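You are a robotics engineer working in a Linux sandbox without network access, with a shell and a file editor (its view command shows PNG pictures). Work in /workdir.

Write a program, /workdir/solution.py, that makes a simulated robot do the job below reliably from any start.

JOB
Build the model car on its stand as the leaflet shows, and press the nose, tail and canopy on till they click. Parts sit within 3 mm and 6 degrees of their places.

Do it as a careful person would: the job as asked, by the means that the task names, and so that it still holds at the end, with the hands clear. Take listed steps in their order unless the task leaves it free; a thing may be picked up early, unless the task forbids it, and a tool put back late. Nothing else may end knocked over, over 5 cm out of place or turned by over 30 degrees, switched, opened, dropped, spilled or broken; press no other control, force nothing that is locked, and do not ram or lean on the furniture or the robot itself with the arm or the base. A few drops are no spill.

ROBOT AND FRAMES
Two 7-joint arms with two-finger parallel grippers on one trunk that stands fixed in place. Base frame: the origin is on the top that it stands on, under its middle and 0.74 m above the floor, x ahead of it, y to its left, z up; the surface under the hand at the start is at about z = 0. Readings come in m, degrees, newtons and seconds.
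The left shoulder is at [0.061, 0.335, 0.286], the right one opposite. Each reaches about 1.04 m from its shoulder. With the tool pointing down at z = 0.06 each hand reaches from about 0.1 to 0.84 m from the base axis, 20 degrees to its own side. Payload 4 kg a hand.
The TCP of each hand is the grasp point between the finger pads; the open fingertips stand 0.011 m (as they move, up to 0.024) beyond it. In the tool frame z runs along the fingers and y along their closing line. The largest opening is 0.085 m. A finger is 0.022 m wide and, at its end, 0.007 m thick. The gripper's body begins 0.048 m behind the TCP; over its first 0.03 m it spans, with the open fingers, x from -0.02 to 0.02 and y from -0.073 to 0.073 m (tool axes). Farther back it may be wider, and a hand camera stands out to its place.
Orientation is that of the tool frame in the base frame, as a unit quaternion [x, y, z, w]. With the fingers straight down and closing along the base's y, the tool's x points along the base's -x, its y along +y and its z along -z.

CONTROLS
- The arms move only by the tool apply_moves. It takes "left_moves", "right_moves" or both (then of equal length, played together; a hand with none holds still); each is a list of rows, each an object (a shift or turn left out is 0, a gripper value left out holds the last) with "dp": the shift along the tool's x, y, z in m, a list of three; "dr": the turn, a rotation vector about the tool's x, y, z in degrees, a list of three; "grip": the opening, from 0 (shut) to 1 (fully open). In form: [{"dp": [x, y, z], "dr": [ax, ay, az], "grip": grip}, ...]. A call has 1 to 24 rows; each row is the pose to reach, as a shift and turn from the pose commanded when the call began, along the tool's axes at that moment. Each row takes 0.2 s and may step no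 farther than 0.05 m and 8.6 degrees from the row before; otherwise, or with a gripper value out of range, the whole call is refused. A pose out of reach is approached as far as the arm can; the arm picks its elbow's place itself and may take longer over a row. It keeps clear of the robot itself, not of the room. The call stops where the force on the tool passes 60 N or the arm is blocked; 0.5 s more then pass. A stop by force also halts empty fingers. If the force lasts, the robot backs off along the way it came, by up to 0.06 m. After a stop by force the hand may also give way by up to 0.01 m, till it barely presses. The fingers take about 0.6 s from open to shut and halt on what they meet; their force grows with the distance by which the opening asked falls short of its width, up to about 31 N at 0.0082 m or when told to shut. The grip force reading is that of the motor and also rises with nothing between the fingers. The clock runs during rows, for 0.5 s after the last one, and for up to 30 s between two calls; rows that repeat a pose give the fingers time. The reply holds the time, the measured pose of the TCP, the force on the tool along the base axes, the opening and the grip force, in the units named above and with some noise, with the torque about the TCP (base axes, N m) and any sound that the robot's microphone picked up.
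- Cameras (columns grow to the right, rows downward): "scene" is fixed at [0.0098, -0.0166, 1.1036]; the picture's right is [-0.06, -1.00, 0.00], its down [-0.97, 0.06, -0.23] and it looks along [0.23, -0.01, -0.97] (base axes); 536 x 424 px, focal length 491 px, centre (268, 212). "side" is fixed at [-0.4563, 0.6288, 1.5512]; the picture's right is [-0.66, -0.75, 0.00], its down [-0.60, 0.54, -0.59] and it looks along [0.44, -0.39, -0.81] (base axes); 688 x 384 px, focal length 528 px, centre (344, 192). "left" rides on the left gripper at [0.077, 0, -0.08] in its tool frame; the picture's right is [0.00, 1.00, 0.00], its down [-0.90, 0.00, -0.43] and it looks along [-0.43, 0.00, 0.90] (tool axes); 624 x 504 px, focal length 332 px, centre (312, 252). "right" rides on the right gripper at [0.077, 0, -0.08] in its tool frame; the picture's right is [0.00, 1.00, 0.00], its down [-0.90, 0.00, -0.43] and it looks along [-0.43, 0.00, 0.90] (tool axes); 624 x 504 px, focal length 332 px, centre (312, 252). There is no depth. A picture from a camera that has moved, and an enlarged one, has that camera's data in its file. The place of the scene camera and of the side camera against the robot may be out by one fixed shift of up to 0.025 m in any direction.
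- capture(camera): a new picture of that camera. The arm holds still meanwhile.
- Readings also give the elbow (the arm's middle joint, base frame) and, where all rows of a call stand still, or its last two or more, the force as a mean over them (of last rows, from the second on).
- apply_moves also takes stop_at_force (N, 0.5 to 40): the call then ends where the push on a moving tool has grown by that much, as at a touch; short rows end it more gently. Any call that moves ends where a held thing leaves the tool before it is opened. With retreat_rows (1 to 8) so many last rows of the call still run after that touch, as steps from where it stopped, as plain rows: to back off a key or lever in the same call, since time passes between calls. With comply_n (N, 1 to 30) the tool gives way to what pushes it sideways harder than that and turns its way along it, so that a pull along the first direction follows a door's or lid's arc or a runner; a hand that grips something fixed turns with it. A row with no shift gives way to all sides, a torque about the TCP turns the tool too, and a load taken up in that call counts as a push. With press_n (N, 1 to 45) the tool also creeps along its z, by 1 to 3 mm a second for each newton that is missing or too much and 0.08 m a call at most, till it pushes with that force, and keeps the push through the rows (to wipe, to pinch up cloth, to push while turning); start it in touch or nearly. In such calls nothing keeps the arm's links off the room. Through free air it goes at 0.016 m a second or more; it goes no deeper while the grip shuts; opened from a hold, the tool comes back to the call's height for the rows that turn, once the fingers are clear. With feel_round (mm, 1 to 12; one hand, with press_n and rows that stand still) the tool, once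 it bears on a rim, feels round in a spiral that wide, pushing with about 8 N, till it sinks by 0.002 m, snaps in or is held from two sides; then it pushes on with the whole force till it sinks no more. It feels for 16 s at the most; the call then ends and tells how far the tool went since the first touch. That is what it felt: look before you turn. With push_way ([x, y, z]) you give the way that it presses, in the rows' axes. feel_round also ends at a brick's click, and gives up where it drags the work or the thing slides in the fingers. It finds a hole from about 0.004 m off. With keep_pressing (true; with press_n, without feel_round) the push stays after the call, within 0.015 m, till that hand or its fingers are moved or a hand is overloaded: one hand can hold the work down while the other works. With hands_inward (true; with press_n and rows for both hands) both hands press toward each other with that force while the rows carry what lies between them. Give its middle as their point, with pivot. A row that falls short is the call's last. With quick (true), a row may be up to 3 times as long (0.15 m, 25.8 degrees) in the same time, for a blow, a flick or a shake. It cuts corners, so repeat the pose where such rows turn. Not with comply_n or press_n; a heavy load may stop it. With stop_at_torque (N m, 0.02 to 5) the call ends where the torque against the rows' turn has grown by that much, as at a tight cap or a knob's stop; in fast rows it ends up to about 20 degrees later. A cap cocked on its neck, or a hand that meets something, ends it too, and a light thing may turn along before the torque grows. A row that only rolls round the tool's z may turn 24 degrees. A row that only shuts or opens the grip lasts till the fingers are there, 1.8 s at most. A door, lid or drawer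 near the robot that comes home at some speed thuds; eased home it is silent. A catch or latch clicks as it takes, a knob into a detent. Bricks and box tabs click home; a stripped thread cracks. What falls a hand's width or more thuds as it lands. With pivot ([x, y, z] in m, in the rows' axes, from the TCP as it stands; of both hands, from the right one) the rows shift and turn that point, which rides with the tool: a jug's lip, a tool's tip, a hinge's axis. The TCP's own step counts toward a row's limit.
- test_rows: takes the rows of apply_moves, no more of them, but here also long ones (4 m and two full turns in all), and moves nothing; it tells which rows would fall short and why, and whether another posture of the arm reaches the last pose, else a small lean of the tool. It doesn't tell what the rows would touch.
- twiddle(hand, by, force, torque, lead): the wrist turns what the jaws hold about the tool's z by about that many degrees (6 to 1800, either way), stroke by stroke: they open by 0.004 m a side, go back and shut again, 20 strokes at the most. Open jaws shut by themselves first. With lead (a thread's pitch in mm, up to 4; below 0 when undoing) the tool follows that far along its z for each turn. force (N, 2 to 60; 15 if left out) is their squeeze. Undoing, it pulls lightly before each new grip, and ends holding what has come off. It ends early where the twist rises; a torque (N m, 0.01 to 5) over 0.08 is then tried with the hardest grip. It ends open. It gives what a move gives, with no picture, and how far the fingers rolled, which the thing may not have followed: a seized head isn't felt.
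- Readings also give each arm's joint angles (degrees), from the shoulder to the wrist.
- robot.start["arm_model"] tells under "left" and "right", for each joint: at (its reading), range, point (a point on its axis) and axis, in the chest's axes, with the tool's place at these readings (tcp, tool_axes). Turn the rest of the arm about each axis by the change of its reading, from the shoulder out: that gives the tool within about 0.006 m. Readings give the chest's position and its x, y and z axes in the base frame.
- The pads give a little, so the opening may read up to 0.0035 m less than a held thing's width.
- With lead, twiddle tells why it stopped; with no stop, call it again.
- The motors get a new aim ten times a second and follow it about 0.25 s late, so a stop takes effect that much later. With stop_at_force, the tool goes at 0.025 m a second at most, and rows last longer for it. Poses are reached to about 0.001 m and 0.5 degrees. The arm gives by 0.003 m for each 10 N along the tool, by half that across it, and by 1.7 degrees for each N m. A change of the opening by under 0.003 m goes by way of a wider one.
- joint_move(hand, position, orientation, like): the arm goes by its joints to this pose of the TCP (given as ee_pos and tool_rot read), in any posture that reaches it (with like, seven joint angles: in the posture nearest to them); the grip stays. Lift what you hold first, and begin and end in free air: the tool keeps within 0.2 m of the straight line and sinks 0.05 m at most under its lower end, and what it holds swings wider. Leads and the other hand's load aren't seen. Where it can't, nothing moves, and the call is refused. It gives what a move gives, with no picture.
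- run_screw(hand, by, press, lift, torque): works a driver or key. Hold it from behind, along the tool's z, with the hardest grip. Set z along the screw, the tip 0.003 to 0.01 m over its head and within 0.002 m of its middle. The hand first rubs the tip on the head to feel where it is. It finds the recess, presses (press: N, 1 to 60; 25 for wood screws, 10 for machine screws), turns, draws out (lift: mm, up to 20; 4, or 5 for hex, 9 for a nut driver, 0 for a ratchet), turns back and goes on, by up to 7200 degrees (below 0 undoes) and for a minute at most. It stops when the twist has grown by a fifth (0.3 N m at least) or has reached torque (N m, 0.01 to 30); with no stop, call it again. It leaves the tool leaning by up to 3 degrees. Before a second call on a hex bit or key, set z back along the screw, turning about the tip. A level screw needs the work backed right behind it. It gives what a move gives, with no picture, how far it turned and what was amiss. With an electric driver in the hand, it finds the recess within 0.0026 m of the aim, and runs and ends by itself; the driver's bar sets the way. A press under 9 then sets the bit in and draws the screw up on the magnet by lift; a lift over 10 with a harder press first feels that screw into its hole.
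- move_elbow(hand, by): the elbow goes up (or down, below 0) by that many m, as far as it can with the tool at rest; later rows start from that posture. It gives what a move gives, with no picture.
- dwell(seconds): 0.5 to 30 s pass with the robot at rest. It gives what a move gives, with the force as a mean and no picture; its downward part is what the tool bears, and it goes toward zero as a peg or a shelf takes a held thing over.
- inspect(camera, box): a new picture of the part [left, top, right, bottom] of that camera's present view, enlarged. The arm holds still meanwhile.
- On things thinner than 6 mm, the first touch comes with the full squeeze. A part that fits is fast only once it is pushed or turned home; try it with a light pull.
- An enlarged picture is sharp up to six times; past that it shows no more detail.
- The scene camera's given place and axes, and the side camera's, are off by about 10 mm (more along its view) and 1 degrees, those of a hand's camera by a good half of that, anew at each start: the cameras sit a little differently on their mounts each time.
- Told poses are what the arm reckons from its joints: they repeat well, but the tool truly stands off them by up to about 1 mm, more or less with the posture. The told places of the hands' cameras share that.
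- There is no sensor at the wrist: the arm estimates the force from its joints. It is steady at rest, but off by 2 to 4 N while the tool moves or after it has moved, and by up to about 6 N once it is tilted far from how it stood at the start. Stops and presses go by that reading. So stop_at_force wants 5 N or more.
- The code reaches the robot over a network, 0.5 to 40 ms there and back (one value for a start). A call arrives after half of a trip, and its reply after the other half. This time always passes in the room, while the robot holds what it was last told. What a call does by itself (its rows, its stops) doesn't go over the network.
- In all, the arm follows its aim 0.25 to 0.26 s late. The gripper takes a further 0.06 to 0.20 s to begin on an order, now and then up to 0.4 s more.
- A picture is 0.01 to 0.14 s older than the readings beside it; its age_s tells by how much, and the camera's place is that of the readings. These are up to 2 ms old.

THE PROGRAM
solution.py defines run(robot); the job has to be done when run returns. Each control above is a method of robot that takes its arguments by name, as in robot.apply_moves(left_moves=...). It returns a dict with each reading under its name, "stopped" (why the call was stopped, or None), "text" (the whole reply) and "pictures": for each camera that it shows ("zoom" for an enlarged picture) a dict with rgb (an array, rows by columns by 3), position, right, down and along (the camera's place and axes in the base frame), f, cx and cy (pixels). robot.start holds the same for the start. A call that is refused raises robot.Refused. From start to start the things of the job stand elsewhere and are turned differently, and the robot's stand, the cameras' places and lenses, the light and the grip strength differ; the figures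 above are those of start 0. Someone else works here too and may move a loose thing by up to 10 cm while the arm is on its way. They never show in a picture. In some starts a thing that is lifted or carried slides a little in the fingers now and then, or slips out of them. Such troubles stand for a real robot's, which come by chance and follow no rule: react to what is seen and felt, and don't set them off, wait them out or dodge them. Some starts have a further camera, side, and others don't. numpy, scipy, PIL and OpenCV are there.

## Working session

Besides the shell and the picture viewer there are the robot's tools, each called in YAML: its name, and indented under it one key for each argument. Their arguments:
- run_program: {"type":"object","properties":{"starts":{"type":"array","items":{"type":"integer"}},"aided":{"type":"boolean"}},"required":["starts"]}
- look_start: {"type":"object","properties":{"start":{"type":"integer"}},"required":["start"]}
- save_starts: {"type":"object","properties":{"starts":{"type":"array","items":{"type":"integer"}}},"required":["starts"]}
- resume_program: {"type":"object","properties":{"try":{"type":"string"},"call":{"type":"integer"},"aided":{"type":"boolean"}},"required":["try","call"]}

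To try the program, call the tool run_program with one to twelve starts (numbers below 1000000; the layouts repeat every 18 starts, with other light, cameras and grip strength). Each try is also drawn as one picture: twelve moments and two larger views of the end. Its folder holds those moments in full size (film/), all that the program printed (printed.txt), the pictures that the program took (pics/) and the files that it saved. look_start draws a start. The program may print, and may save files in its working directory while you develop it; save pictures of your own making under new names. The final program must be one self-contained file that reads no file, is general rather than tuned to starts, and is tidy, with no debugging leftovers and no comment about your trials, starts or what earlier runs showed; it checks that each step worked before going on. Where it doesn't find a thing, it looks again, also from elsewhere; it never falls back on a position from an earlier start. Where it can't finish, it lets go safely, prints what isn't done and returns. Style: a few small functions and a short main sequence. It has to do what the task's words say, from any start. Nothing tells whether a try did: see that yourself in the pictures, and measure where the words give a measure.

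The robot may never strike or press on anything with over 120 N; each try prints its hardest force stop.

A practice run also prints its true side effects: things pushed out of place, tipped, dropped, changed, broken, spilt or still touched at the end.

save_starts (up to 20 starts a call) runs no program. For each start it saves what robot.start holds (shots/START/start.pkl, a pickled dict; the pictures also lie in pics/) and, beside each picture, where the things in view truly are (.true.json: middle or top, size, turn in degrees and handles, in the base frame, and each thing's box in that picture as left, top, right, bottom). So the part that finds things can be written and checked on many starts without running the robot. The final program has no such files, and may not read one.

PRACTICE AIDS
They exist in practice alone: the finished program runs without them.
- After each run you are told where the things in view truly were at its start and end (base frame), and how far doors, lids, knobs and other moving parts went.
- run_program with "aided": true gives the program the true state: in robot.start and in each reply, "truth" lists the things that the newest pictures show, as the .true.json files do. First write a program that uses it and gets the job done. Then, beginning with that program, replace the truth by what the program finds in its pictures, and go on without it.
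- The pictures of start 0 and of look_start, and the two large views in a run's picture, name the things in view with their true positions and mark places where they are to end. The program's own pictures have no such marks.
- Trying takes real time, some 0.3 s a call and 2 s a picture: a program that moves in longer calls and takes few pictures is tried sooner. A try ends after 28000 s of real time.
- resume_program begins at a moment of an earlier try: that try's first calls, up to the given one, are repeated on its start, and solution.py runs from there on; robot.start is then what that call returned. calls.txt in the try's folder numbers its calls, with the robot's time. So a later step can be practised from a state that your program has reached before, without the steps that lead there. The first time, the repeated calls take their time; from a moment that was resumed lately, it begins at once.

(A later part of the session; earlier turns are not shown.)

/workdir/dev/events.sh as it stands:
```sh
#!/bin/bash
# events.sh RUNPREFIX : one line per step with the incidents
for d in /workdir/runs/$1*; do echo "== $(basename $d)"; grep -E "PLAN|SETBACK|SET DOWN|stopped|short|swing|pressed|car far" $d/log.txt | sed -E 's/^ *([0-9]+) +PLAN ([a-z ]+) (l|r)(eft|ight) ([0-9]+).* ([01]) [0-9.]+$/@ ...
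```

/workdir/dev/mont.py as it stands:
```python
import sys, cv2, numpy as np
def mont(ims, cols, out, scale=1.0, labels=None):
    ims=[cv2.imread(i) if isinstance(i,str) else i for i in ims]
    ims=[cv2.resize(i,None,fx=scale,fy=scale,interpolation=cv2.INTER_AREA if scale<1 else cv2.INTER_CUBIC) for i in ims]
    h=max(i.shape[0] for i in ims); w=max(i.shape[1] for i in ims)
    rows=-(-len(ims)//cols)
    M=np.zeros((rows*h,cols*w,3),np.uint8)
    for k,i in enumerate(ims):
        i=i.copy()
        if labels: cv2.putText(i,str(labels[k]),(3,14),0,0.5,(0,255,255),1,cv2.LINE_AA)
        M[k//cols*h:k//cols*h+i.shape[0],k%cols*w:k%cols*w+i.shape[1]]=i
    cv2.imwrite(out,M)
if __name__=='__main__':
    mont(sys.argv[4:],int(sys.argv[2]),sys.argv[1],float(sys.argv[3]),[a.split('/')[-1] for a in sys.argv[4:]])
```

run_program:
  starts: [21,24,25,27,28,29,30,31,32,38,40,51]

```text
start 21: the program ran to its end; ended at 767 s after 420 calls; force stops 0; side effects: none; picture: runs/019_start21/film.png
truly, at the start (base frame, m): wheel set middle [0.152, 0.374, 0.018], turned 165.0 degrees; model seat middle [0.139, 0.275, 0.015], turned 1.0 degrees; side panel middle [0.154, -0.052, 0.018], turned -53.0 degrees; wheel set middle [0.344, 0.341, 0.03], turned -167.0 degrees; model seat middle [0.147, 0.034, 0.015], turned -76.0 degrees; side panel middle [0.465, 0.121, 0.03], turned -94.0 degrees; battery block middle [0.359, 0.175, 0.017], turned -180.0 degrees; cabin floor middle [0.259, 0.353, 0.02], turned 103.0 degrees; dashboard middle [0.134, 0.198, 0.01], turned -164.0 degrees; rear wing middle [0.453, -0.327, 0.021], turned -80.0 degrees; car nose middle [0.368, -0.42, 0.026], turned 138.0 degrees; car tail middle [0.346, -0.212, 0.033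], turned 167.0 degrees; canopy middle [0.21, -0.279, 0.027], turned -24.0 degrees; car leaflet middle [0.619, -0.019, 0.133], turned -91.0 degrees; chassis stand middle [0.305, 0.005, 0.04], turned -90.0 degrees; coupe board middle [0.345, 0.005, 0.008], turned -90.0 degrees
truly, at the end (base frame, m): wheel set middle [0.305, 0.076, 0.046], turned 91.0 degrees; model seat middle [0.293, 0.017, 0.073], turned -90.0 degrees; side panel middle [0.267, 0.004, 0.058], turned -90.0 degrees; wheel set middle [0.305, -0.068, 0.046], turned -90.0 degrees; model seat middle [0.316, 0.017, 0.073], turned -90.0 degrees; side panel middle [0.343, 0.004, 0.058], turned 90.0 degrees; battery block middle [0.305, 0.004, 0.045], turned 90.0 degrees; cabin floor middle [0.305, 0.004, 0.058], turned -90.0 degrees; dashboard middle [0.305, -0.026, 0.068], turned -90.0 degrees; rear wing middle [0.304, 0.098, 0.084], turned 90.0 degrees; car nose middle [0.305, -0.075, 0.058], turned -90.0 degrees; car tail middle [0.305, 0.083, 0.061], turned -90.0 degrees; canopy middle [0.305, 0.004, 0.083], turned -89.0 degrees; green t-shirt middle [0.626, 0.379, 0.046], its own corners (two of the hem, then the upper outer ends) [[0.725, 0.337, 0.002], [0.693, 0.355, 0.002], [0.723, 0.419, 0.031], [0.722, 0.405, 0.004]], the middle of its top edge [0.568, 0.401, 0.079], 13% lying open; orange t-shirt middle [0.615, -0.352, 0.044], its own corners (two of the hem, then the upper outer ends) [[0.521, -0.36, 0.003], [0.626, -0.333, 0.002], [0.534, -0.481, 0.012], [0.546, -0.292, 0.001]], the middle of its top edge [0.725, -0.384, 0.004], 12% lying open
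The car is built.

start 24: the program ran to its end; ended at 721 s after 387 calls; force stops 0; side effects: none; picture: runs/019_start24/film.png
truly, at the start (base frame, m): wheel set middle [0.393, 0.418, 0.024], turned 61.0 degrees; model seat middle [0.393, -0.028, 0.027], turned 81.0 degrees; side panel middle [0.439, 0.138, 0.03], turned 158.0 degrees; wheel set middle [0.179, 0.218, 0.024], turned 55.0 degrees; model seat middle [0.208, -0.123, 0.027], turned 30.0 degrees; side panel middle [0.493, -0.051, 0.03], turned -80.0 degrees; battery block middle [0.313, 0.426, 0.011], turned 90.0 degrees; cabin floor middle [0.146, 0.06, 0.014], turned -140.0 degrees; dashboard middle [0.437, 0.192, 0.022], turned -94.0 degrees; rear wing middle [0.467, -0.201, 0.021], turned -106.0 degrees; car nose middle [0.144, -0.217, 0.018], turned -87.0 degrees; car tail middle [0.319, -0.213, 0.033], turned -42.0 degrees; canopy middle [0.396, -0.43, 0.021], turned -8.0 degrees; chassis stand middle [0.305, 0.005, 0.04], turned -90.0 degrees; coupe board middle [0.345, 0.005, 0.008], turned -90.0 degrees; car leaflet middle [0.62, 0.005, 0.133], turned -90.0 degrees
truly, at the end (base frame, m): wheel set middle [0.305, -0.067, 0.047], turned -90.0 degrees; model seat middle [0.316, 0.019, 0.073], turned -90.0 degrees; side panel middle [0.343, 0.005, 0.058], turned 90.0 degrees; wheel set middle [0.305, 0.077, 0.046], turned 90.0 degrees; model seat middle [0.293, 0.019, 0.073], turned -91.0 degrees; side panel middle [0.267, 0.005, 0.058], turned -90.0 degrees; battery block middle [0.305, 0.005, 0.045], turned 90.0 degrees; cabin floor middle [0.305, 0.005, 0.058], turned -90.0 degrees; dashboard middle [0.305, -0.024, 0.068], turned -88.0 degrees; rear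 wing middle [0.305, 0.099, 0.084], turned -90.0 degrees; car nose middle [0.305, -0.074, 0.058], turned -90.0 degrees; car tail middle [0.305, 0.084, 0.061], turned -90.0 degrees; canopy middle [0.305, 0.005, 0.083], turned -89.0 degrees; orange t-shirt middle [0.615, -0.352, 0.044], its own corners (two of the hem, then the upper outer ends) [[0.521, -0.36, 0.003], [0.625, -0.333, 0.002], [0.534, -0.481, 0.012], [0.546, -0.293, 0.001]], the middle of its top edge [0.725, -0.384, 0.004], 12% lying open; green t-shirt middle [0.627, 0.379, 0.046], its own corners (two of the hem, then the upper outer ends) [[0.725, 0.336, 0.002], [0.693, 0.355, 0.002], [0.724, 0.419, 0.031], [0.723, 0.405, 0.004]], the middle of its top edge [0.568, 0.4, 0.079], 13% lying open
The car is built.

start 25: the program ran to its end; ended at 711 s after 391 calls; force stops 0; side effects: none; picture: runs/019_start25/film.png
truly, at the start (base frame, m): wheel set middle [0.48, 0.398, 0.024], turned -12.0 degrees; model seat middle [0.36, 0.219, 0.027], turned 111.0 degrees; side panel middle [0.474, 0.075, 0.03], turned -115.0 degrees; wheel set middle [0.331, 0.305, 0.03], turned -96.0 degrees; model seat middle [0.409, 0.339, 0.027], turned 153.0 degrees; side panel middle [0.435, 0.249, 0.03], turned -109.0 degrees; battery block middle [0.177, 0.061, 0.012], turned -49.0 degrees; cabin floor middle [0.293, 0.438, 0.015], turned 136.0 degrees; dashboard middle [0.134, 0.231, 0.01], turned 172.0 degrees; rear wing middle [0.359, -0.322, 0.021], turned 58.0 degrees; car nose middle [0.375, -0.231, 0.03], turned -104.0 degrees; car tail middle [0.181, -0.09, 0.029], turned -169.0 degrees; canopy middle [0.177, -0.295, 0.024], turned 24.0 degrees; car leaflet middle [0.634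, 0.018, 0.133], turned -90.0 degrees; chassis stand middle [0.305, 0.005, 0.04], turned -90.0 degrees; coupe board middle [0.345, 0.005, 0.008], turned -90.0 degrees
truly, at the end (base frame, m): wheel set middle [0.305, -0.067, 0.046], turned -90.0 degrees; model seat middle [0.294, 0.018, 0.073], turned -91.0 degrees; side panel middle [0.343, 0.005, 0.058], turned 90.0 degrees; wheel set middle [0.305, 0.077, 0.046], turned -90.0 degrees; model seat middle [0.317, 0.018, 0.073], turned -90.0 degrees; side panel middle [0.267, 0.005, 0.058], turned -90.0 degrees; battery block middle [0.305, 0.005, 0.045], turned 90.0 degrees; cabin floor middle [0.305, 0.005, 0.058], turned -90.0 degrees; dashboard middle [0.305, -0.025, 0.068], turned -91.0 degrees; rear wing middle [0.305, 0.099, 0.084], turned 90.0 degrees; car nose middle [0.305, -0.074, 0.058], turned -90.0 degrees; car tail middle [0.305, 0.084, 0.061], turned -90.0 degrees; canopy middle [0.305, 0.005, 0.083], turned -91.0 degrees; green t-shirt middle [0.626, 0.379, 0.046], its own corners (two of the hem, then the upper outer ends) [[0.725, 0.336, 0.002], [0.693, 0.355, 0.002], [0.723, 0.419, 0.031], [0.722, 0.405, 0.004]], the middle of its top edge [0.568, 0.4, 0.078], 13% lying open; orange t-shirt middle [0.615, -0.352, 0.044], its own corners (two of the hem, then the upper outer ends) [[0.521, -0.36, 0.003], [0.625, -0.333, 0.002], [0.534, -0.481, 0.012], [0.546, -0.293, 0.001]], the middle of its top edge [0.725, -0.384, 0.004], 12% lying open
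The car is built.

start 27: the program ran to its end; ended at 735 s after 404 calls; force stops 0; side effects: none; picture: runs/019_start27/film.png
truly, at the start (base frame, m): wheel set middle [0.48, 0.376, 0.024], turned -13.0 degrees; model seat middle [0.398, -0.087, 0.027], turned 34.0 degrees; side panel middle [0.264, 0.304, 0.03], turned 85.0 degrees; wheel set middle [0.144, 0.228, 0.018], turned -121.0 degrees; model seat middle [0.159, 0.149, 0.015], turned 58.0 degrees; side panel middle [0.466, -0.022, 0.03], turned 88.0 degrees; battery block middle [0.329, 0.377, 0.011], turned 93.0 degrees; cabin floor middle [0.181, 0.348, 0.017], turned -24.0 degrees; dashboard middle [0.181, 0.071, 0.018], turned 110.0 degrees; rear wing middle [0.146, -0.248, 0.009], turned 152.0 degrees; car nose middle [0.422, -0.343, 0.03], turned 73.0 degrees; car tail middle [0.409, -0.235, 0.033], turned -168.0 degrees; canopy middle [0.339, -0.47, 0.023], turned 156.0 degrees; green t-shirt middle [0.627, 0.329, 0.046], its own corners (two of the hem, then the upper outer ends) [[0.725, 0.286, 0.002], [0.693, 0.305, 0.002], [0.724, 0.369, 0.031], [0.723, 0.355, 0.004]], the middle of its top edge [0.568, 0.35, 0.079], 13% lying open; car leaflet middle [0.622, -0.056, 0.133], turned -92.0 degrees; chassis stand middle [0.305, -0.045, 0.04], turned -90.0 degrees
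truly, at the end (base frame, m): wheel set middle [0.305, -0.117, 0.046], turned -90.0 degrees; model seat middle [0.317, -0.032, 0.073], turned -90.0 degrees; side panel middle [0.267, -0.045, 0.058], turned -90.0 degrees; wheel set middle [0.305, 0.027, 0.046], turned 90.0 degrees; model seat middle [0.294, -0.032, 0.073], turned -90.0 degrees; side panel middle [0.343, -0.045, 0.058], turned 90.0 degrees; battery block middle [0.305, -0.045, 0.045], turned -90.0 degrees; cabin floor middle [0.305, -0.046, 0.058], turned -90.0 degrees; dashboard middle [0.306, -0.075, 0.068], turned -92.0 degrees; rear wing middle [0.306, 0.048, 0.084], turned 90.0 degrees; car nose middle [0.305, -0.124, 0.058], turned -90.0 degrees; car tail middle [0.305, 0.034, 0.061], turned -90.0 degrees; canopy middle [0.305, -0.045, 0.083], turned -90.0 degrees; orange t-shirt middle [0.615, -0.402, 0.044], its own corners (two of the hem, then the upper outer ends) [[0.521, -0.41, 0.003], [0.625, -0.383, 0.002], [0.534, -0.531, 0.012], [0.546, -0.343, 0.001]], the middle of its top edge [0.725, -0.434, 0.004], 12% lying open; green t-shirt middle [0.626, 0.329, 0.046], its own corners (two of the hem, then the upper outer ends) [[0.725, 0.286, 0.002], [0.693, 0.305, 0.002], [0.723, 0.369, 0.031], [0.722, 0.355, 0.004]], the middle of its top edge [0.568, 0.351, 0.078], 13% lying open
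The car is built.

start 28: the program ran to its end; ended at 811 s after 429 calls; force stops 0; side effects: none; picture: runs/019_start28/film.png
truly, at the start (base frame, m): wheel set middle [0.388, 0.454, 0.018], turned 103.0 degrees; model seat middle [0.466, 0.432, 0.009], turned -172.0 degrees; side panel middle [0.169, 0.054, 0.025], turned 159.0 degrees; wheel set middle [0.212, 0.4, 0.024], turned 92.0 degrees; model seat middle [0.164, -0.051, 0.014], turned 27.0 degrees; side panel middle [0.488, -0.094, 0.03], turned -79.0 degrees; battery block middle [0.085, 0.122, 0.005], turned -172.0 degrees; cabin floor middle [0.269, 0.243, 0.02], turned 20.0 degrees; dashboard middle [0.415, 0.242, 0.022], turned -43.0 degrees; rear wing middle [0.384, -0.384, 0.016], turned 6.0 degrees; car nose middle [0.207, -0.201, 0.03], turned 144.0 degrees; car tail middle [0.422, -0.148, 0.033], turned -173.0 degrees; canopy middle [0.208, -0.394, 0.024], turned 30.0 degrees; car leaflet middle [0.619, 0.017, 0.133], turned -90.0 degrees; coupe board middle [0.345, 0.005, 0.008], turned -90.0 degrees; chassis stand middle [0.305, 0.005, 0.04], turned -90.0 degrees
truly, at the end (base frame, m): wheel set middle [0.306, -0.067, 0.046], turned 90.0 degrees; model seat middle [0.317, 0.018, 0.073], turned -90.0 degrees; side panel middle [0.267, 0.005, 0.058], turned -90.0 degrees; wheel set middle [0.304, 0.077, 0.046], turned 90.0 degrees; model seat middle [0.293, 0.018, 0.073], turned -90.0 degrees; side panel middle [0.343, 0.005, 0.058], turned 90.0 degrees; battery block middle [0.305, 0.005, 0.045], turned -90.0 degrees; cabin floor middle [0.305, 0.005, 0.058], turned -90.0 degrees; dashboard middle [0.304, -0.025, 0.068], turned -90.0 degrees; rear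 wing middle [0.305, 0.099, 0.084], turned 90.0 degrees; car nose middle [0.305, -0.074, 0.058], turned -89.0 degrees; car tail middle [0.305, 0.084, 0.061], turned -90.0 degrees; canopy middle [0.305, 0.005, 0.083], turned -90.0 degrees; orange t-shirt middle [0.615, -0.352, 0.044], its own corners (two of the hem, then the upper outer ends) [[0.521, -0.36, 0.003], [0.626, -0.333, 0.002], [0.534, -0.481, 0.012], [0.546, -0.292, 0.001]], the middle of its top edge [0.725, -0.384, 0.004], 12% lying open; green t-shirt middle [0.626, 0.379, 0.046], its own corners (two of the hem, then the upper outer ends) [[0.725, 0.337, 0.002], [0.693, 0.355, 0.002], [0.723, 0.419, 0.031], [0.722, 0.405, 0.004]], the middle of its top edge [0.568, 0.401, 0.079], 13% lying open
The car is built.

start 29: the program ran to its end; ended at 744 s after 416 calls; force stops 0; side effects: none; picture: runs/019_start29/film.png
truly, at the start (base frame, m): wheel set middle [0.452, 0.183, 0.03], turned 68.0 degrees; model seat middle [0.214, 0.433, 0.009], turned -172.0 degrees; side panel middle [0.219, 0.174, 0.03], turned -176.0 degrees; wheel set middle [0.44, 0.258, 0.03], turned 95.0 degrees; model seat middle [0.21, -0.025, 0.027], turned 148.0 degrees; side panel middle [0.432, -0.103, 0.03], turned -30.0 degrees; battery block middle [0.339, 0.317, 0.017], turned 117.0 degrees; cabin floor middle [0.38, 0.456, 0.008], turned 96.0 degrees; dashboard middle [0.201, 0.357, 0.022], turned -34.0 degrees; rear wing middle [0.464, -0.33, 0.021], turned -113.0 degrees; car nose middle [0.16, -0.177, 0.025], turned -49.0 degrees; car tail middle [0.344, -0.328, 0.033], turned 75.0 degrees; canopy middle [0.187, -0.345, 0.025], turned -80.0 degrees; car leaflet middle [0.62,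 0.005, 0.133], turned -90.0 degrees; chassis stand middle [0.305, 0.005, 0.04], turned -90.0 degrees; coupe board middle [0.345, 0.005, 0.008], turned -90.0 degrees
truly, at the end (base frame, m): wheel set middle [0.305, -0.067, 0.046], turned 90.0 degrees; model seat middle [0.293, 0.019, 0.073], turned -90.0 degrees; side panel middle [0.267, 0.005, 0.058], turned -90.0 degrees; wheel set middle [0.305, 0.077, 0.046], turned -90.0 degrees; model seat middle [0.316, 0.018, 0.073], turned -90.0 degrees; side panel middle [0.343, 0.005, 0.058], turned 90.0 degrees; battery block middle [0.305, 0.005, 0.045], turned 90.0 degrees; cabin floor middle [0.305, 0.005, 0.058], turned -90.0 degrees; dashboard middle [0.305, -0.025, 0.068], turned -90.0 degrees; rear wing middle [0.305, 0.099, 0.084], turned -90.0 degrees; car nose middle [0.305, -0.074, 0.058], turned -90.0 degrees; car tail middle [0.305, 0.084, 0.061], turned -90.0 degrees; canopy middle [0.305, 0.005, 0.083], turned -90.0 degrees; green t-shirt middle [0.627, 0.379, 0.046], its own corners (two of the hem, then the upper outer ends) [[0.725, 0.336, 0.002], [0.693, 0.355, 0.002], [0.724, 0.419, 0.031], [0.723, 0.405, 0.004]], the middle of its top edge [0.568, 0.4, 0.079], 13% lying open; orange t-shirt middle [0.615, -0.352, 0.044], its own corners (two of the hem, then the upper outer ends) [[0.521, -0.36, 0.003], [0.625, -0.333, 0.002], [0.534, -0.481, 0.012], [0.546, -0.293, 0.001]], the middle of its top edge [0.725, -0.384, 0.004], 12% lying open
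The car is built.

start 30: the program ran to its end; ended at 763 s after 415 calls; force stops 0; side effects: none; picture: runs/019_start30/film.png
truly, at the start (base frame, m): wheel set middle [0.438, 0.449, 0.018], turned -93.0 degrees; model seat middle [0.447, 0.134, 0.027], turned 167.0 degrees; side panel middle [0.161, 0.187, 0.008], turned -80.0 degrees; wheel set middle [0.449, 0.045, 0.03], turned -59.0 degrees; model seat middle [0.447, 0.191, 0.027], turned -125.0 degrees; side panel middle [0.424, -0.388, 0.03], turned -118.0 degrees; battery block middle [0.267, 0.205, 0.017], turned -94.0 degrees; cabin floor middle [0.27, 0.391, 0.02], turned 113.0 degrees; dashboard middle [0.18, 0.391, 0.018], turned -110.0 degrees; rear wing middle [0.436, -0.289, 0.021], turned -73.0 degrees; car nose middle [0.142, -0.006, 0.018], turned -1.0 degrees; car tail middle [0.214, -0.194, 0.033], turned 163.0 degrees; canopy middle [0.414, -0.177, 0.027], turned -17.0 degrees; car leaflet middle [0.621, -0.014, 0.133], turned -90.0 degrees; green t-shirt middle [0.627, 0.379, 0.046], its own corners (two of the hem, then the upper outer ends) [[0.725, 0.336, 0.002], [0.693, 0.355, 0.002], [0.724, 0.419, 0.031], [0.723, 0.405, 0.004]], the middle of its top edge [0.568, 0.4, 0.079], 13% lying open; chassis stand middle [0.305, 0.005, 0.04], turned -90.0 degrees
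truly, at the end (base frame, m): wheel set middle [0.305, 0.076, 0.046], turned -90.0 degrees; model seat middle [0.294, 0.019, 0.073], turned -90.0 degrees; side panel middle [0.267, 0.005, 0.058], turned -90.0 degrees; wheel set middle [0.305, -0.067, 0.046], turned -90.0 degrees; model seat middle [0.316, 0.018, 0.073], turned -90.0 degrees; side panel middle [0.343, 0.004, 0.058], turned 90.0 degrees; battery block middle [0.305, 0.005, 0.045], turned -90.0 degrees; cabin floor middle [0.305, 0.005, 0.058], turned -90.0 degrees; dashboard middle [0.305, -0.025, 0.068], turned -90.0 degrees; rear wing middle [0.305, 0.098, 0.084], turned 90.0 degrees; car nose middle [0.305, -0.074, 0.058], turned -90.0 degrees; car tail middle [0.305, 0.084, 0.061], turned -90.0 degrees; canopy middle [0.305, 0.005, 0.083], turned -90.0 degrees; green t-shirt middle [0.627, 0.379, 0.046], its own corners (two of the hem, then the upper outer ends) [[0.725, 0.336, 0.002], [0.693, 0.355, 0.002], [0.724, 0.419, 0.031], [0.723, 0.405, 0.004]], the middle of its top edge [0.568, 0.4, 0.079], 13% lying open; orange t-shirt middle [0.615, -0.352, 0.044], its own corners (two of the hem, then the upper outer ends) [[0.521, -0.36, 0.003], [0.625, -0.333, 0.002], [0.534, -0.481, 0.012], [0.546, -0.293, 0.001]], the middle of its top edge [0.725, -0.384, 0.004], 12% lying open
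The car is built.

start 31: the program ran to its end; ended at 764 s after 416 calls; force stops 0; side effects: none; picture: runs/019_start31/film.png
truly, at the start (base frame, m): wheel set middle [0.456, 0.204, 0.03], turned 94.0 degrees; model seat middle [0.156, 0.283, 0.015], turned -78.0 degrees; side panel middle [0.456, 0.125, 0.03], turned -21.0 degrees; wheel set middle [0.139, 0.11, 0.018], turned 45.0 degrees; model seat middle [0.472, -0.062, 0.027], turned -66.0 degrees; side panel middle [0.207, -0.398, 0.03], turned -86.0 degrees; battery block middle [0.205, -0.005, 0.017], turned 77.0 degrees; cabin floor middle [0.245, 0.154, 0.02], turned -107.0 degrees; dashboard middle [0.42, 0.32, 0.017], turned -168.0 degrees; rear wing middle [0.426, -0.542, 0.009], turned -93.0 degrees; car nose middle [0.146, -0.19, 0.018], turned 64.0 degrees; car tail middle [0.331, -0.298, 0.033], turned -161.0 degrees; canopy middle [0.446, -0.31, 0.027], turned -66.0 degrees; orange t-shirt middle [0.615, -0.452, 0.044], its own corners (two of the hem, then the upper outer ends) [[0.521, -0.46, 0.003], [0.626, -0.433, 0.002], [0.534, -0.581, 0.012], [0.546, -0.392, 0.001]], the middle of its top edge [0.725, -0.484, 0.004], 12% lying open; car leaflet middle [0.624, -0.074, 0.133], turned -91.0 degrees; chassis stand middle [0.305, -0.095, 0.04], turned -90.0 degrees
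truly, at the end (base frame, m): wheel set middle [0.305, -0.167, 0.046], turned -90.0 degrees; model seat middle [0.294, -0.081, 0.073], turned -90.0 degrees; side panel middle [0.343, -0.095, 0.058], turned 90.0 degrees; wheel set middle [0.305, -0.023, 0.046], turned 90.0 degrees; model seat middle [0.317, -0.081, 0.073], turned -90.0 degrees; side panel middle [0.267, -0.095, 0.058], turned -90.0 degrees; battery block middle [0.305, -0.095, 0.045], turned 90.0 degrees; cabin floor middle [0.306, -0.095, 0.058], turned -90.0 degrees; dashboard middle [0.306, -0.124, 0.068], turned -90.0 degrees; rear wing middle [0.305, -0.001, 0.084], turned -90.0 degrees; car nose middle [0.305, -0.174, 0.058], turned -90.0 degrees; car tail middle [0.305, -0.016, 0.061], turned -90.0 degrees; canopy middle [0.305, -0.095, 0.083], turned -90.0 degrees; green t-shirt middle [0.626, 0.279, 0.046], its own corners (two of the hem, then the upper outer ends) [[0.725, 0.237, 0.002], [0.693, 0.255, 0.002], [0.723, 0.319, 0.031], [0.722, 0.305, 0.004]], the middle of its top edge [0.568, 0.301, 0.079], 13% lying open; orange t-shirt middle [0.615, -0.452, 0.044], its own corners (two of the hem, then the upper outer ends) [[0.521, -0.46, 0.003], [0.626, -0.433, 0.002], [0.534, -0.581, 0.012], [0.546, -0.392, 0.001]], the middle of its top edge [0.725, -0.484, 0.004], 12% lying open
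The car is built.

start 32: the program ran to its end; ended at 697 s after 383 calls; force stops 0; side effects: none; picture: runs/019_start32/film.png
truly, at the start (base frame, m): wheel set middle [0.39, 0.374, 0.024], turned -6.0 degrees; model seat middle [0.466, 0.208, 0.027], turned 15.0 degrees; side panel middle [0.458, 0.051, 0.03], turned 8.0 degrees; wheel set middle [0.151, 0.325, 0.018], turned 154.0 degrees; model seat middle [0.285, 0.295, 0.027], turned 61.0 degrees; side panel middle [0.436, -0.027, 0.03], turned -12.0 degrees; battery block middle [0.456, 0.403, 0.017], turned -9.0 degrees; cabin floor middle [0.289, 0.415, 0.017], turned 55.0 degrees; dashboard middle [0.237, 0.187, 0.022], turned -177.0 degrees; rear wing middle [0.401, -0.347, 0.021], turned -166.0 degrees; car nose middle [0.145, -0.021, 0.018], turned 49.0 degrees; car tail middle [0.437, -0.107, 0.033], turned -98.0 degrees; canopy middle [0.293, -0.297, 0.027], turned -19.0 degrees; green t-shirt middle [0.627, 0.379, 0.046], its own corners (two of the hem, then the upper outer ends) [[0.725, 0.336, 0.002], [0.693, 0.355, 0.002], [0.724, 0.419, 0.031], [0.723, 0.405, 0.004]], the middle of its top edge [0.568, 0.4, 0.079], 13% lying open; chassis stand middle [0.305, 0.005, 0.04], turned -90.0 degrees; coupe board middle [0.345, 0.005, 0.008], turned -90.0 degrees
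truly, at the end (base frame, m): wheel set middle [0.305, -0.067, 0.046], turned 90.0 degrees; model seat middle [0.316, 0.018, 0.073], turned -90.0 degrees; side panel middle [0.267, 0.005, 0.058], turned -90.0 degrees; wheel set middle [0.305, 0.077, 0.046], turned 90.0 degrees; model seat middle [0.293, 0.018, 0.073], turned -90.0 degrees; side panel middle [0.343, 0.005, 0.058], turned 90.0 degrees; battery block middle [0.305, 0.005, 0.045], turned -90.0 degrees; cabin floor middle [0.305, 0.005, 0.058], turned -90.0 degrees; dashboard middle [0.305, -0.025, 0.068], turned -90.0 degrees; rear wing middle [0.305, 0.099, 0.084], turned -90.0 degrees; car nose middle [0.305, -0.074, 0.058], turned -90.0 degrees; car tail middle [0.305, 0.084, 0.061], turned -90.0 degrees; canopy middle [0.305, 0.005, 0.083], turned -90.0 degrees; green t-shirt middle [0.627, 0.379, 0.046], its own corners (two of the hem, then the upper outer ends) [[0.725, 0.336, 0.002], [0.693, 0.355, 0.002], [0.724, 0.419, 0.031], [0.723, 0.405, 0.004]], the middle of its top edge [0.568, 0.4, 0.079], 13% lying open; orange t-shirt middle [0.615, -0.352, 0.044], its own corners (two of the hem, then the upper outer ends) [[0.521, -0.36, 0.003], [0.625, -0.333, 0.002], [0.534, -0.481, 0.012], [0.546, -0.293, 0.001]], the middle of its top edge [0.725, -0.384, 0.004], 12% lying open
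The car is built.

start 38: the program ran to its end; ended at 395 s after 205 calls; force stops 0; side effects: none; picture: runs/019_start38/film.png
truly, at the start (base frame, m): wheel set middle [0.428, 0.521, 0.024], turned -165.0 degrees; model seat middle [0.478, 0.384, 0.027], turned 168.0 degrees; side panel middle [0.472, 0.156, 0.03], turned 76.0 degrees; wheel set middle [0.301, 0.402, 0.03], turned 6.0 degrees; model seat middle [0.166, 0.288, 0.014], turned 13.0 degrees; side panel middle [0.167, 0.001, 0.018], turned 106.0 degrees; battery block middle [0.327, 0.549, 0.005], turned 128.0 degrees; cabin floor middle [0.153, 0.404, 0.008], turned 103.0 degrees; dashboard middle [0.164, 0.183, 0.01], turned -93.0 degrees; rear wing middle [0.332, -0.21, 0.021], turned -160.0 degrees; car nose middle [0.227, -0.123, 0.03], turned 178.0 degrees; car tail middle [0.454, -0.151, 0.033], turned 39.0 degrees; canopy middle [0.208, -0.236, 0.027], turned 162.0 degrees; chassis stand middle [0.305, 0.105, 0.04], turned -90.0 degrees; coupe board middle [0.345, 0.105, 0.008], turned -90.0 degrees; car leaflet middle [0.627, 0.113, 0.133], turned -89.0 degrees
truly, at the end (base frame, m): wheel set middle [0.306, 0.033, 0.046], turned -90.0 degrees; model seat middle [0.478, 0.384, 0.027], turned 168.0 degrees; side panel middle [0.472, 0.156, 0.03], turned 76.0 degrees; wheel set middle [0.305, 0.177, 0.046], turned 90.0 degrees; model seat middle [0.166, 0.288, 0.014], turned 13.0 degrees; side panel middle [0.167, 0.001, 0.018], turned 106.0 degrees; battery block middle [0.305, 0.104, 0.045], turned 90.0 degrees; cabin floor middle [0.394, 0.13, 0.027], turned -90.0 degrees; dashboard middle [0.164, 0.183, 0.01], turned -93.0 degrees; rear wing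 middle [0.332, -0.21, 0.021], turned -160.0 degrees; car nose middle [0.227, -0.123, 0.03], turned 178.0 degrees; car tail middle [0.454, -0.151, 0.033], turned 39.0 degrees; canopy middle [0.208, -0.236, 0.027], turned 162.0 degrees; orange t-shirt middle [0.615, -0.252, 0.044], its own corners (two of the hem, then the upper outer ends) [[0.521, -0.26, 0.003], [0.625, -0.233, 0.002], [0.534, -0.381, 0.012], [0.546, -0.193, 0.001]], the middle of its top edge [0.725, -0.284, 0.004], 12% lying open; green t-shirt middle [0.627, 0.479, 0.046], its own corners (two of the hem, then the upper outer ends) [[0.725, 0.436, 0.002], [0.693, 0.455, 0.002], [0.724, 0.519, 0.031], [0.723, 0.505, 0.004]], the middle of its top edge [0.568, 0.5, 0.079], 13% lying open
Stopped: the cabin floor cannot be reached. Not mounted: cabin floor, seat, seat, dashboard, side panel, side panel, nose, tail, canopy, rear wing.

start 40: the program ran to its end; ended at 806 s after 443 calls; force stops 0; side effects: none; picture: runs/019_start40/film.png
truly, at the start (base frame, m): wheel set middle [0.419, 0.253, 0.018], turned -38.0 degrees; model seat middle [0.4, 0.006, 0.027], turned 109.0 degrees; side panel middle [0.322, -0.01, 0.03], turned -19.0 degrees; wheel set middle [0.205, -0.098, 0.03], turned -177.0 degrees; model seat middle [0.32, 0.119, 0.027], turned 146.0 degrees; side panel middle [0.162, -0.406, 0.024], turned 45.0 degrees; battery block middle [0.116, -0.098, 0.005], turned -49.0 degrees; cabin floor middle [0.26, 0.214, 0.018], turned 109.0 degrees; dashboard middle [0.341, 0.2, 0.022], turned 171.0 degrees; rear wing middle [0.444, -0.252, 0.021], turned 103.0 degrees; car nose middle [0.443, -0.578, 0.03], turned -174.0 degrees; car tail middle [0.389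, -0.454, 0.033], turned -90.0 degrees; canopy middle [0.28, -0.403, 0.027], turned -120.0 degrees; orange t-shirt middle [0.615, -0.552, 0.044], its own corners (two of the hem, then the upper outer ends) [[0.521, -0.56, 0.003], [0.625, -0.533, 0.002], [0.534, -0.681, 0.012], [0.546, -0.493, 0.001]], the middle of its top edge [0.725, -0.584, 0.004], 12% lying open; car leaflet middle [0.629, -0.202, 0.133], turned -91.0 degrees; green t-shirt middle [0.627, 0.179, 0.046], its own corners (two of the hem, then the upper outer ends) [[0.725, 0.136, 0.002], [0.693, 0.155, 0.002], [0.724, 0.219, 0.031], [0.723, 0.205, 0.004]], the middle of its top edge [0.568, 0.2, 0.079], 13% lying open
truly, at the end (base frame, m): wheel set middle [0.305, -0.123, 0.046], turned 90.0 degrees; model seat middle [0.317, -0.182, 0.073], turned -90.0 degrees; side panel middle [0.344, -0.195, 0.058], turned 90.0 degrees; wheel set middle [0.305, -0.267, 0.046], turned 90.0 degrees; model seat middle [0.294, -0.181, 0.073], turned -90.0 degrees; side panel middle [0.267, -0.194, 0.058], turned -90.0 degrees; battery block middle [0.305, -0.194, 0.045], turned -90.0 degrees; cabin floor middle [0.306, -0.195, 0.058], turned -90.0 degrees; dashboard middle [0.305, -0.224, 0.068], turned -90.0 degrees; rear wing middle [0.305, -0.101, 0.084], turned -90.0 degrees; car nose middle [0.305, -0.273, 0.058], turned -90.0 degrees; car tail middle [0.305, -0.115, 0.061], turned -90.0 degrees; canopy middle [0.305, -0.194, 0.083], turned -90.0 degrees; green t-shirt middle [0.627, 0.179, 0.046], its own corners (two of the hem, then the upper outer ends) [[0.725, 0.136, 0.002], [0.693, 0.155, 0.002], [0.724, 0.219, 0.031], [0.723, 0.205, 0.004]], the middle of its top edge [0.568, 0.2, 0.079], 13%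 lying open; orange t-shirt middle [0.615, -0.552, 0.044], its own corners (two of the hem, then the upper outer ends) [[0.521, -0.56, 0.003], [0.625, -0.533, 0.002], [0.534, -0.681, 0.012], [0.546, -0.493, 0.001]], the middle of its top edge [0.725, -0.584, 0.004], 12% lying open
The car is built.

start 51: the program ran to its end; ended at 736 s after 391 calls; force stops 0; side effects: none; picture: runs/019_start51/film.png
truly, at the start (base frame, m): wheel set middle [0.398, 0.421, 0.024], turned -168.0 degrees; model seat middle [0.208, -0.143, 0.027], turned -140.0 degrees; side panel middle [0.449, 0.191, 0.03], turned 110.0 degrees; wheel set middle [0.135, 0.253, 0.018], turned 94.0 degrees; model seat middle [0.388, 0.167, 0.027], turned -90.0 degrees; side panel middle [0.476, -0.029, 0.03], turned -117.0 degrees; battery block middle [0.198, 0.188, 0.017], turned 87.0 degrees; cabin floor middle [0.32, 0.325, 0.02], turned -90.0 degrees; dashboard middle [0.252, 0.374, 0.022], turned 15.0 degrees; rear wing middle [0.491, -0.389, 0.016], turned 180.0 degrees; car nose middle [0.162, -0.034, 0.024], turned -129.0 degrees; car tail middle [0.457, -0.263, 0.033], turned 48.0 degrees; canopy middle [0.263, -0.253, 0.027], turned 88.0 degrees; car leaflet middle [0.627, 0.019, 0.133], turned -90.0 degrees; green t-shirt middle [0.627, 0.379, 0.046], its own corners (two of the hem, then the upper outer ends) [[0.725, 0.336, 0.002], [0.693, 0.355, 0.002], [0.724, 0.419, 0.031], [0.723, 0.405, 0.004]], the middle of its top edge [0.568, 0.4, 0.079], 13% lying open; chassis stand middle [0.305, 0.005, 0.04], turned -90.0 degrees
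truly, at the end (base frame, m): wheel set middle [0.304, -0.068, 0.046], turned 90.0 degrees; model seat middle [0.316, 0.017, 0.073], turned -90.0 degrees; side panel middle [0.267, 0.004, 0.058], turned -90.0 degrees; wheel set middle [0.305, 0.076, 0.046], turned 90.0 degrees; model seat middle [0.293, 0.017, 0.073], turned -90.0 degrees; side panel middle [0.343, 0.004, 0.058], turned 90.0 degrees; battery block middle [0.305, 0.004, 0.045], turned 90.0 degrees; cabin floor middle [0.305, 0.004, 0.058], turned -90.0 degrees; dashboard middle [0.305, -0.026, 0.068], turned -90.0 degrees; rear wing middle [0.305, 0.098, 0.084], turned 90.0 degrees; car nose middle [0.305, -0.075, 0.058], turned -90.0 degrees; car tail middle [0.305, 0.083, 0.061], turned -90.0 degrees; canopy middle [0.305, 0.004, 0.083], turned -90.0 degrees; green t-shirt middle [0.627, 0.379, 0.046], its own corners (two of the hem, then the upper outer ends) [[0.725, 0.336, 0.002], [0.693, 0.355, 0.002], [0.724, 0.419, 0.031], [0.723, 0.405, 0.004]], the middle of its top edge [0.568, 0.4, 0.079], 13% lying open; orange t-shirt middle [0.615, -0.352, 0.044], its own corners (two of the hem, then the upper outer ends) [[0.521, -0.36, 0.003], [0.625, -0.333, 0.002], [0.534, -0.481, 0.012], [0.546, -0.293, 0.001]], the middle of its top edge [0.725, -0.384, 0.004], 12% lying open
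The car is built.
```

```bash
cd /workdir; cat > dev/ev.sh <<'E'
#!/bin/bash
# ev.sh RUN : only the incidents
/workdir/dev/events.sh $1 | sed -E 's/@[0-9]+ //g; s/the held thing left the t\|//g; s/SETBACK (the )?/!/g; s/ out of the fingers//g; s/wheel set/W/g; s/battery block/B/g; s/cabin floor/F/g; s/dashboard/D/g; s/side panel/P/g; s/rear wing/G/g; s/canopy/C/g; s/seat/S/g; s/nose/N/g; s/tail/T/g; s/p-?[0-9.]+\|/p|/g; s/\|/ /g' | cut -c1-${W:-420}
E
chmod +x dev/ev.sh; dev/ev.sh 019; n=$(grep -n "cannot be reached" runs/019_start38/log.txt | head -1 | cut -d: -f1); sed -n "$((n-14)),$((n+1))p" runs/019_start38/log.txt | grep -v elbow | sed -E 's/ +/ /g' | cut -c1-130
```

```text
== 019_start21
swing W l1 W l3 B l2 !B was not caught B l2 F r4 S r2 S l6 down S r0 !S slipped S l0 D r0 P l1 P l1 N r3 p T r0 touch p C l1 p G r1 p 
== 019_start24
W l1 W r2 B l2 F r1 S r0 S l0 D l0 P l1 P r3 p N l6 p T r0 p C r1 p G r1 p 
== 019_start25
W l2 W l2 B r4 F l2 S l0 S l0 !S was not caught S l0 D r1 P l1 P l1 N r3 p T l0 p C l6 p G r1 p 
== 019_start27
W l1 swing W r2 !W is no longer there W r3 B l2 F r1 S l2 S r0 D l3 touch P l1 P r1 N r3 touch p T r0 p C r1 p G l1 p 
== 019_start28
swing W l1 W l4 B r4 F r2 S l3 down S r0 S r4 h1 down S r0 D l0 P r1 P r3 N l5 p T r0 p C r5 down touch C r1 p G r1 p 
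== 019_start29
W l1 W l1 B l2 F l2 touch S l2 S l3 down S l0 D l3 P r1 p P r1 N l6 p T r0 p C l8 down swing C r1 swing p G r1 p 
== 019_start30
swing W l1 W l1 B r2 F r4 S l2 S l0 D r10 P r1 p P l6 h1 down P l1 N l3 p T l0 p C r1 p G r1 p 
== 019_start31
W l1 W r1 B l2 F r2 S r0 S l1 down S r0 D l0 P l1 P l3 N l3 p T r0 p C r1 p G r2 h1 down G r1 p 
== 019_start32
W l3 W l4 B l5 !B was not caught B l2 F l2 S l2 S r0 D r0 P r1 p P l1 N l3 p T r0 p C r6 p G r1 
== 019_start38
swing W l1 W l2 !W is no longer there W l1 swing B l2 swing F l9 down F l2 !F slipped F l4 !F was not caught !F cannot be reached !F cannot be reached !F cannot be reached !F cannot be reached !F cannot be reached !F cannot be reached !F cannot be reached !F cannot be reached !F cannot be reached !F cannot be reached !F cannot be reached !F cannot be reached !F cannot be reached 
== 019_start40
W r1 W l1 B l2 F r1 S r0 p S r0 !S slipped S r3 down S r0 D r0 P r1 p P r2 down P r3 p N r6 p T r0 p C r8 p G r1 p 
== 019_start51
swing W l1 W l3 B r2 F l2 !F was not caught F r2 S r0 S l0 D l2 P l1 P l1 N l3 p T r0 p C l1 [133] car far 0.441 [-0.451 0.863 -0.002] [ 0. 0. -0.028] p G r2 p 
 635 stopped left stopped in row 24 (left hand): the held thing left the tool; the commanded pose is now the measured one [-0.2 1.
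 635 SETBACK the cabin floor slipped out of the fingers
 640 [063] survey [0.328 0.122 0. ] None
 641 [064] found cabin floor 0.685 [0.39 0.13 0.028] [-0.002 -0.349 0.937]
 645 PLAN cabin floor left 4.738 0.054 [ 0.001 0.139 -0.99 ] 0 328.5
 651 [065] before pick 0.283 [-0.006 -0.24 0.044] [ 0.235 -0.146 -0.04 ]
 656 gripped 0.043 0.054 19.8 [0.2 0.2 6.5] [-1.27 -0.408 3.253]
 660 SETBACK the cabin floor was not caught
 665 [066] survey [0.366 0.13 0. ] None
 666 [067] found cabin floor 0.677 [0.395 0.13 0.027] [-0.003 -0.31 0.951]
 667 SETBACK the cabin floor cannot be reached
```

```bash
cd /workdir && TH=2 python3 dev/show.py 019_start38 3 0.65 64 65 67
```

```text
(no output)
```

View /workdir/v/a.png

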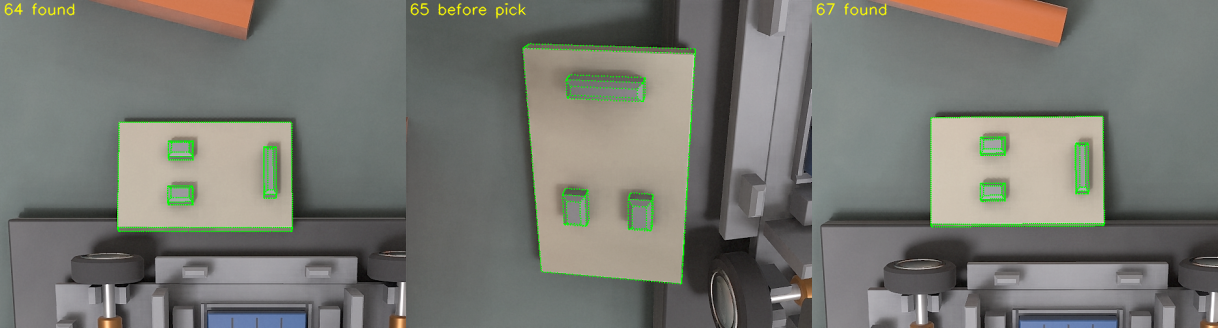

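```bash
cd /workdir && cat dev/t_mc.py dev/fake.py; cat dev/h_try.py | head -30
```

```text
from t_plan import *
from multiprocessing import Pool
import collections
def rest_on(B,b):
    """lowest centre over leans about the nearest board edge"""
    opts=[]
    for ax in (X,Y):
        for lean in range(-36,37,2):
            c=b.moved(turn(ax,lean,b.centre)); c=c.moved(pose(-Z*B.gap(c.cloud))); opts.append((c.centre[2]+1e-6*abs(lean),ax,lean,c))
    def descend(ax):
        L=[o for o in opts if o[1] is ax]; i=18
        while True:
            j=min((k for k in (i-1,i,i+1) if 0<=k<len(L)),key=lambda k:L[k][0])
            if j==i: return L[i]
            i=j
    return min(descend(X),descend(Y),key=lambda o:o[0])[3]
JOBS={}
def one(a):
    seed,upright=a; rng=np.random.default_rng(seed); s=[3,3,3,0,8,11][seed%6]; k=[1,2,3,5,6,8,9,10,11,12][seed//6%10]
    if s not in JOBS: JOBS[s]=make(s)
    job=JOBS[s]; B=job.bench; st=LEAFLET[k]; B.done=k
    while True:
        x,y=rng.uniform(-0.23,0.22),rng.uniform(-0.5,0.5)
        ups=[u for u in st.part.rests if (u[2]>0.9)==upright] or [Z]
        b=resting(st.part,ups[rng.integers(len(ups))],rng.uniform(0,360)); b=b.moved(pose(np.array([x,y,0.1])+B.car[:3,3]-b.centre))
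        far=b.corners[:,0].max()-B.car[0,3]
        if B.ground(b.cloud).max()>0.02 or far>(0.21 if abs(y)<0.22 else 0.25) or min(norm(b.cloud[:,:2]-c,axis=1).min() for c in ((0,0),(.06,.335),(.06,-.335)))<0.06: continue
        b=rest_on(B,b); break
    B.loose=[b]
    for arm in job.arms: arm.held=None
    try: o=play(job,st)
    except Setback: o=st.part.name+':X!!'
    return seed,s,o,round(x,2),round(y,2),b.pose[2,:3].round(2),round(np.degrees(np.arctan2(b.pose[1,0],b.pose[0,0])))
if __name__=='__main__':
    seeds=range(int(sys.argv[2])) if len(sys.argv)==3 else map(int,sys.argv[3:])
    res=Pool(2).map(one,[(i,sys.argv[1]=='up') for i in seeds],3)
    bad=[r for r in res if '!!' in r[2]]
    for r in sorted(bad,key=lambda r:r[2])[:45]: print(*r)
    print(len(bad),'of',len(res),'SKEW',sum('SKEW' in r[2] for r in res),collections.Counter(r[2][:5] for r in bad)); print(*[r[0] for r in bad])
from show import *
class Fake:
    class Refused(Exception): pass
    def __init__(s,n): s.start=pickle.load(open(f'/workdir/shots/{n}/start.pkl','rb'))
def run(robot):
    job=Job(robot); job.get_ready()
    for step in LEAFLET:
        try: job.attempt(step)
        except Setback as e:
            log('SETBACK',e)
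            if any(a.held for a in job.arms): return
    for arm in job.arms: park(arm,arm.car)
    robot.capture(camera='scene')
```

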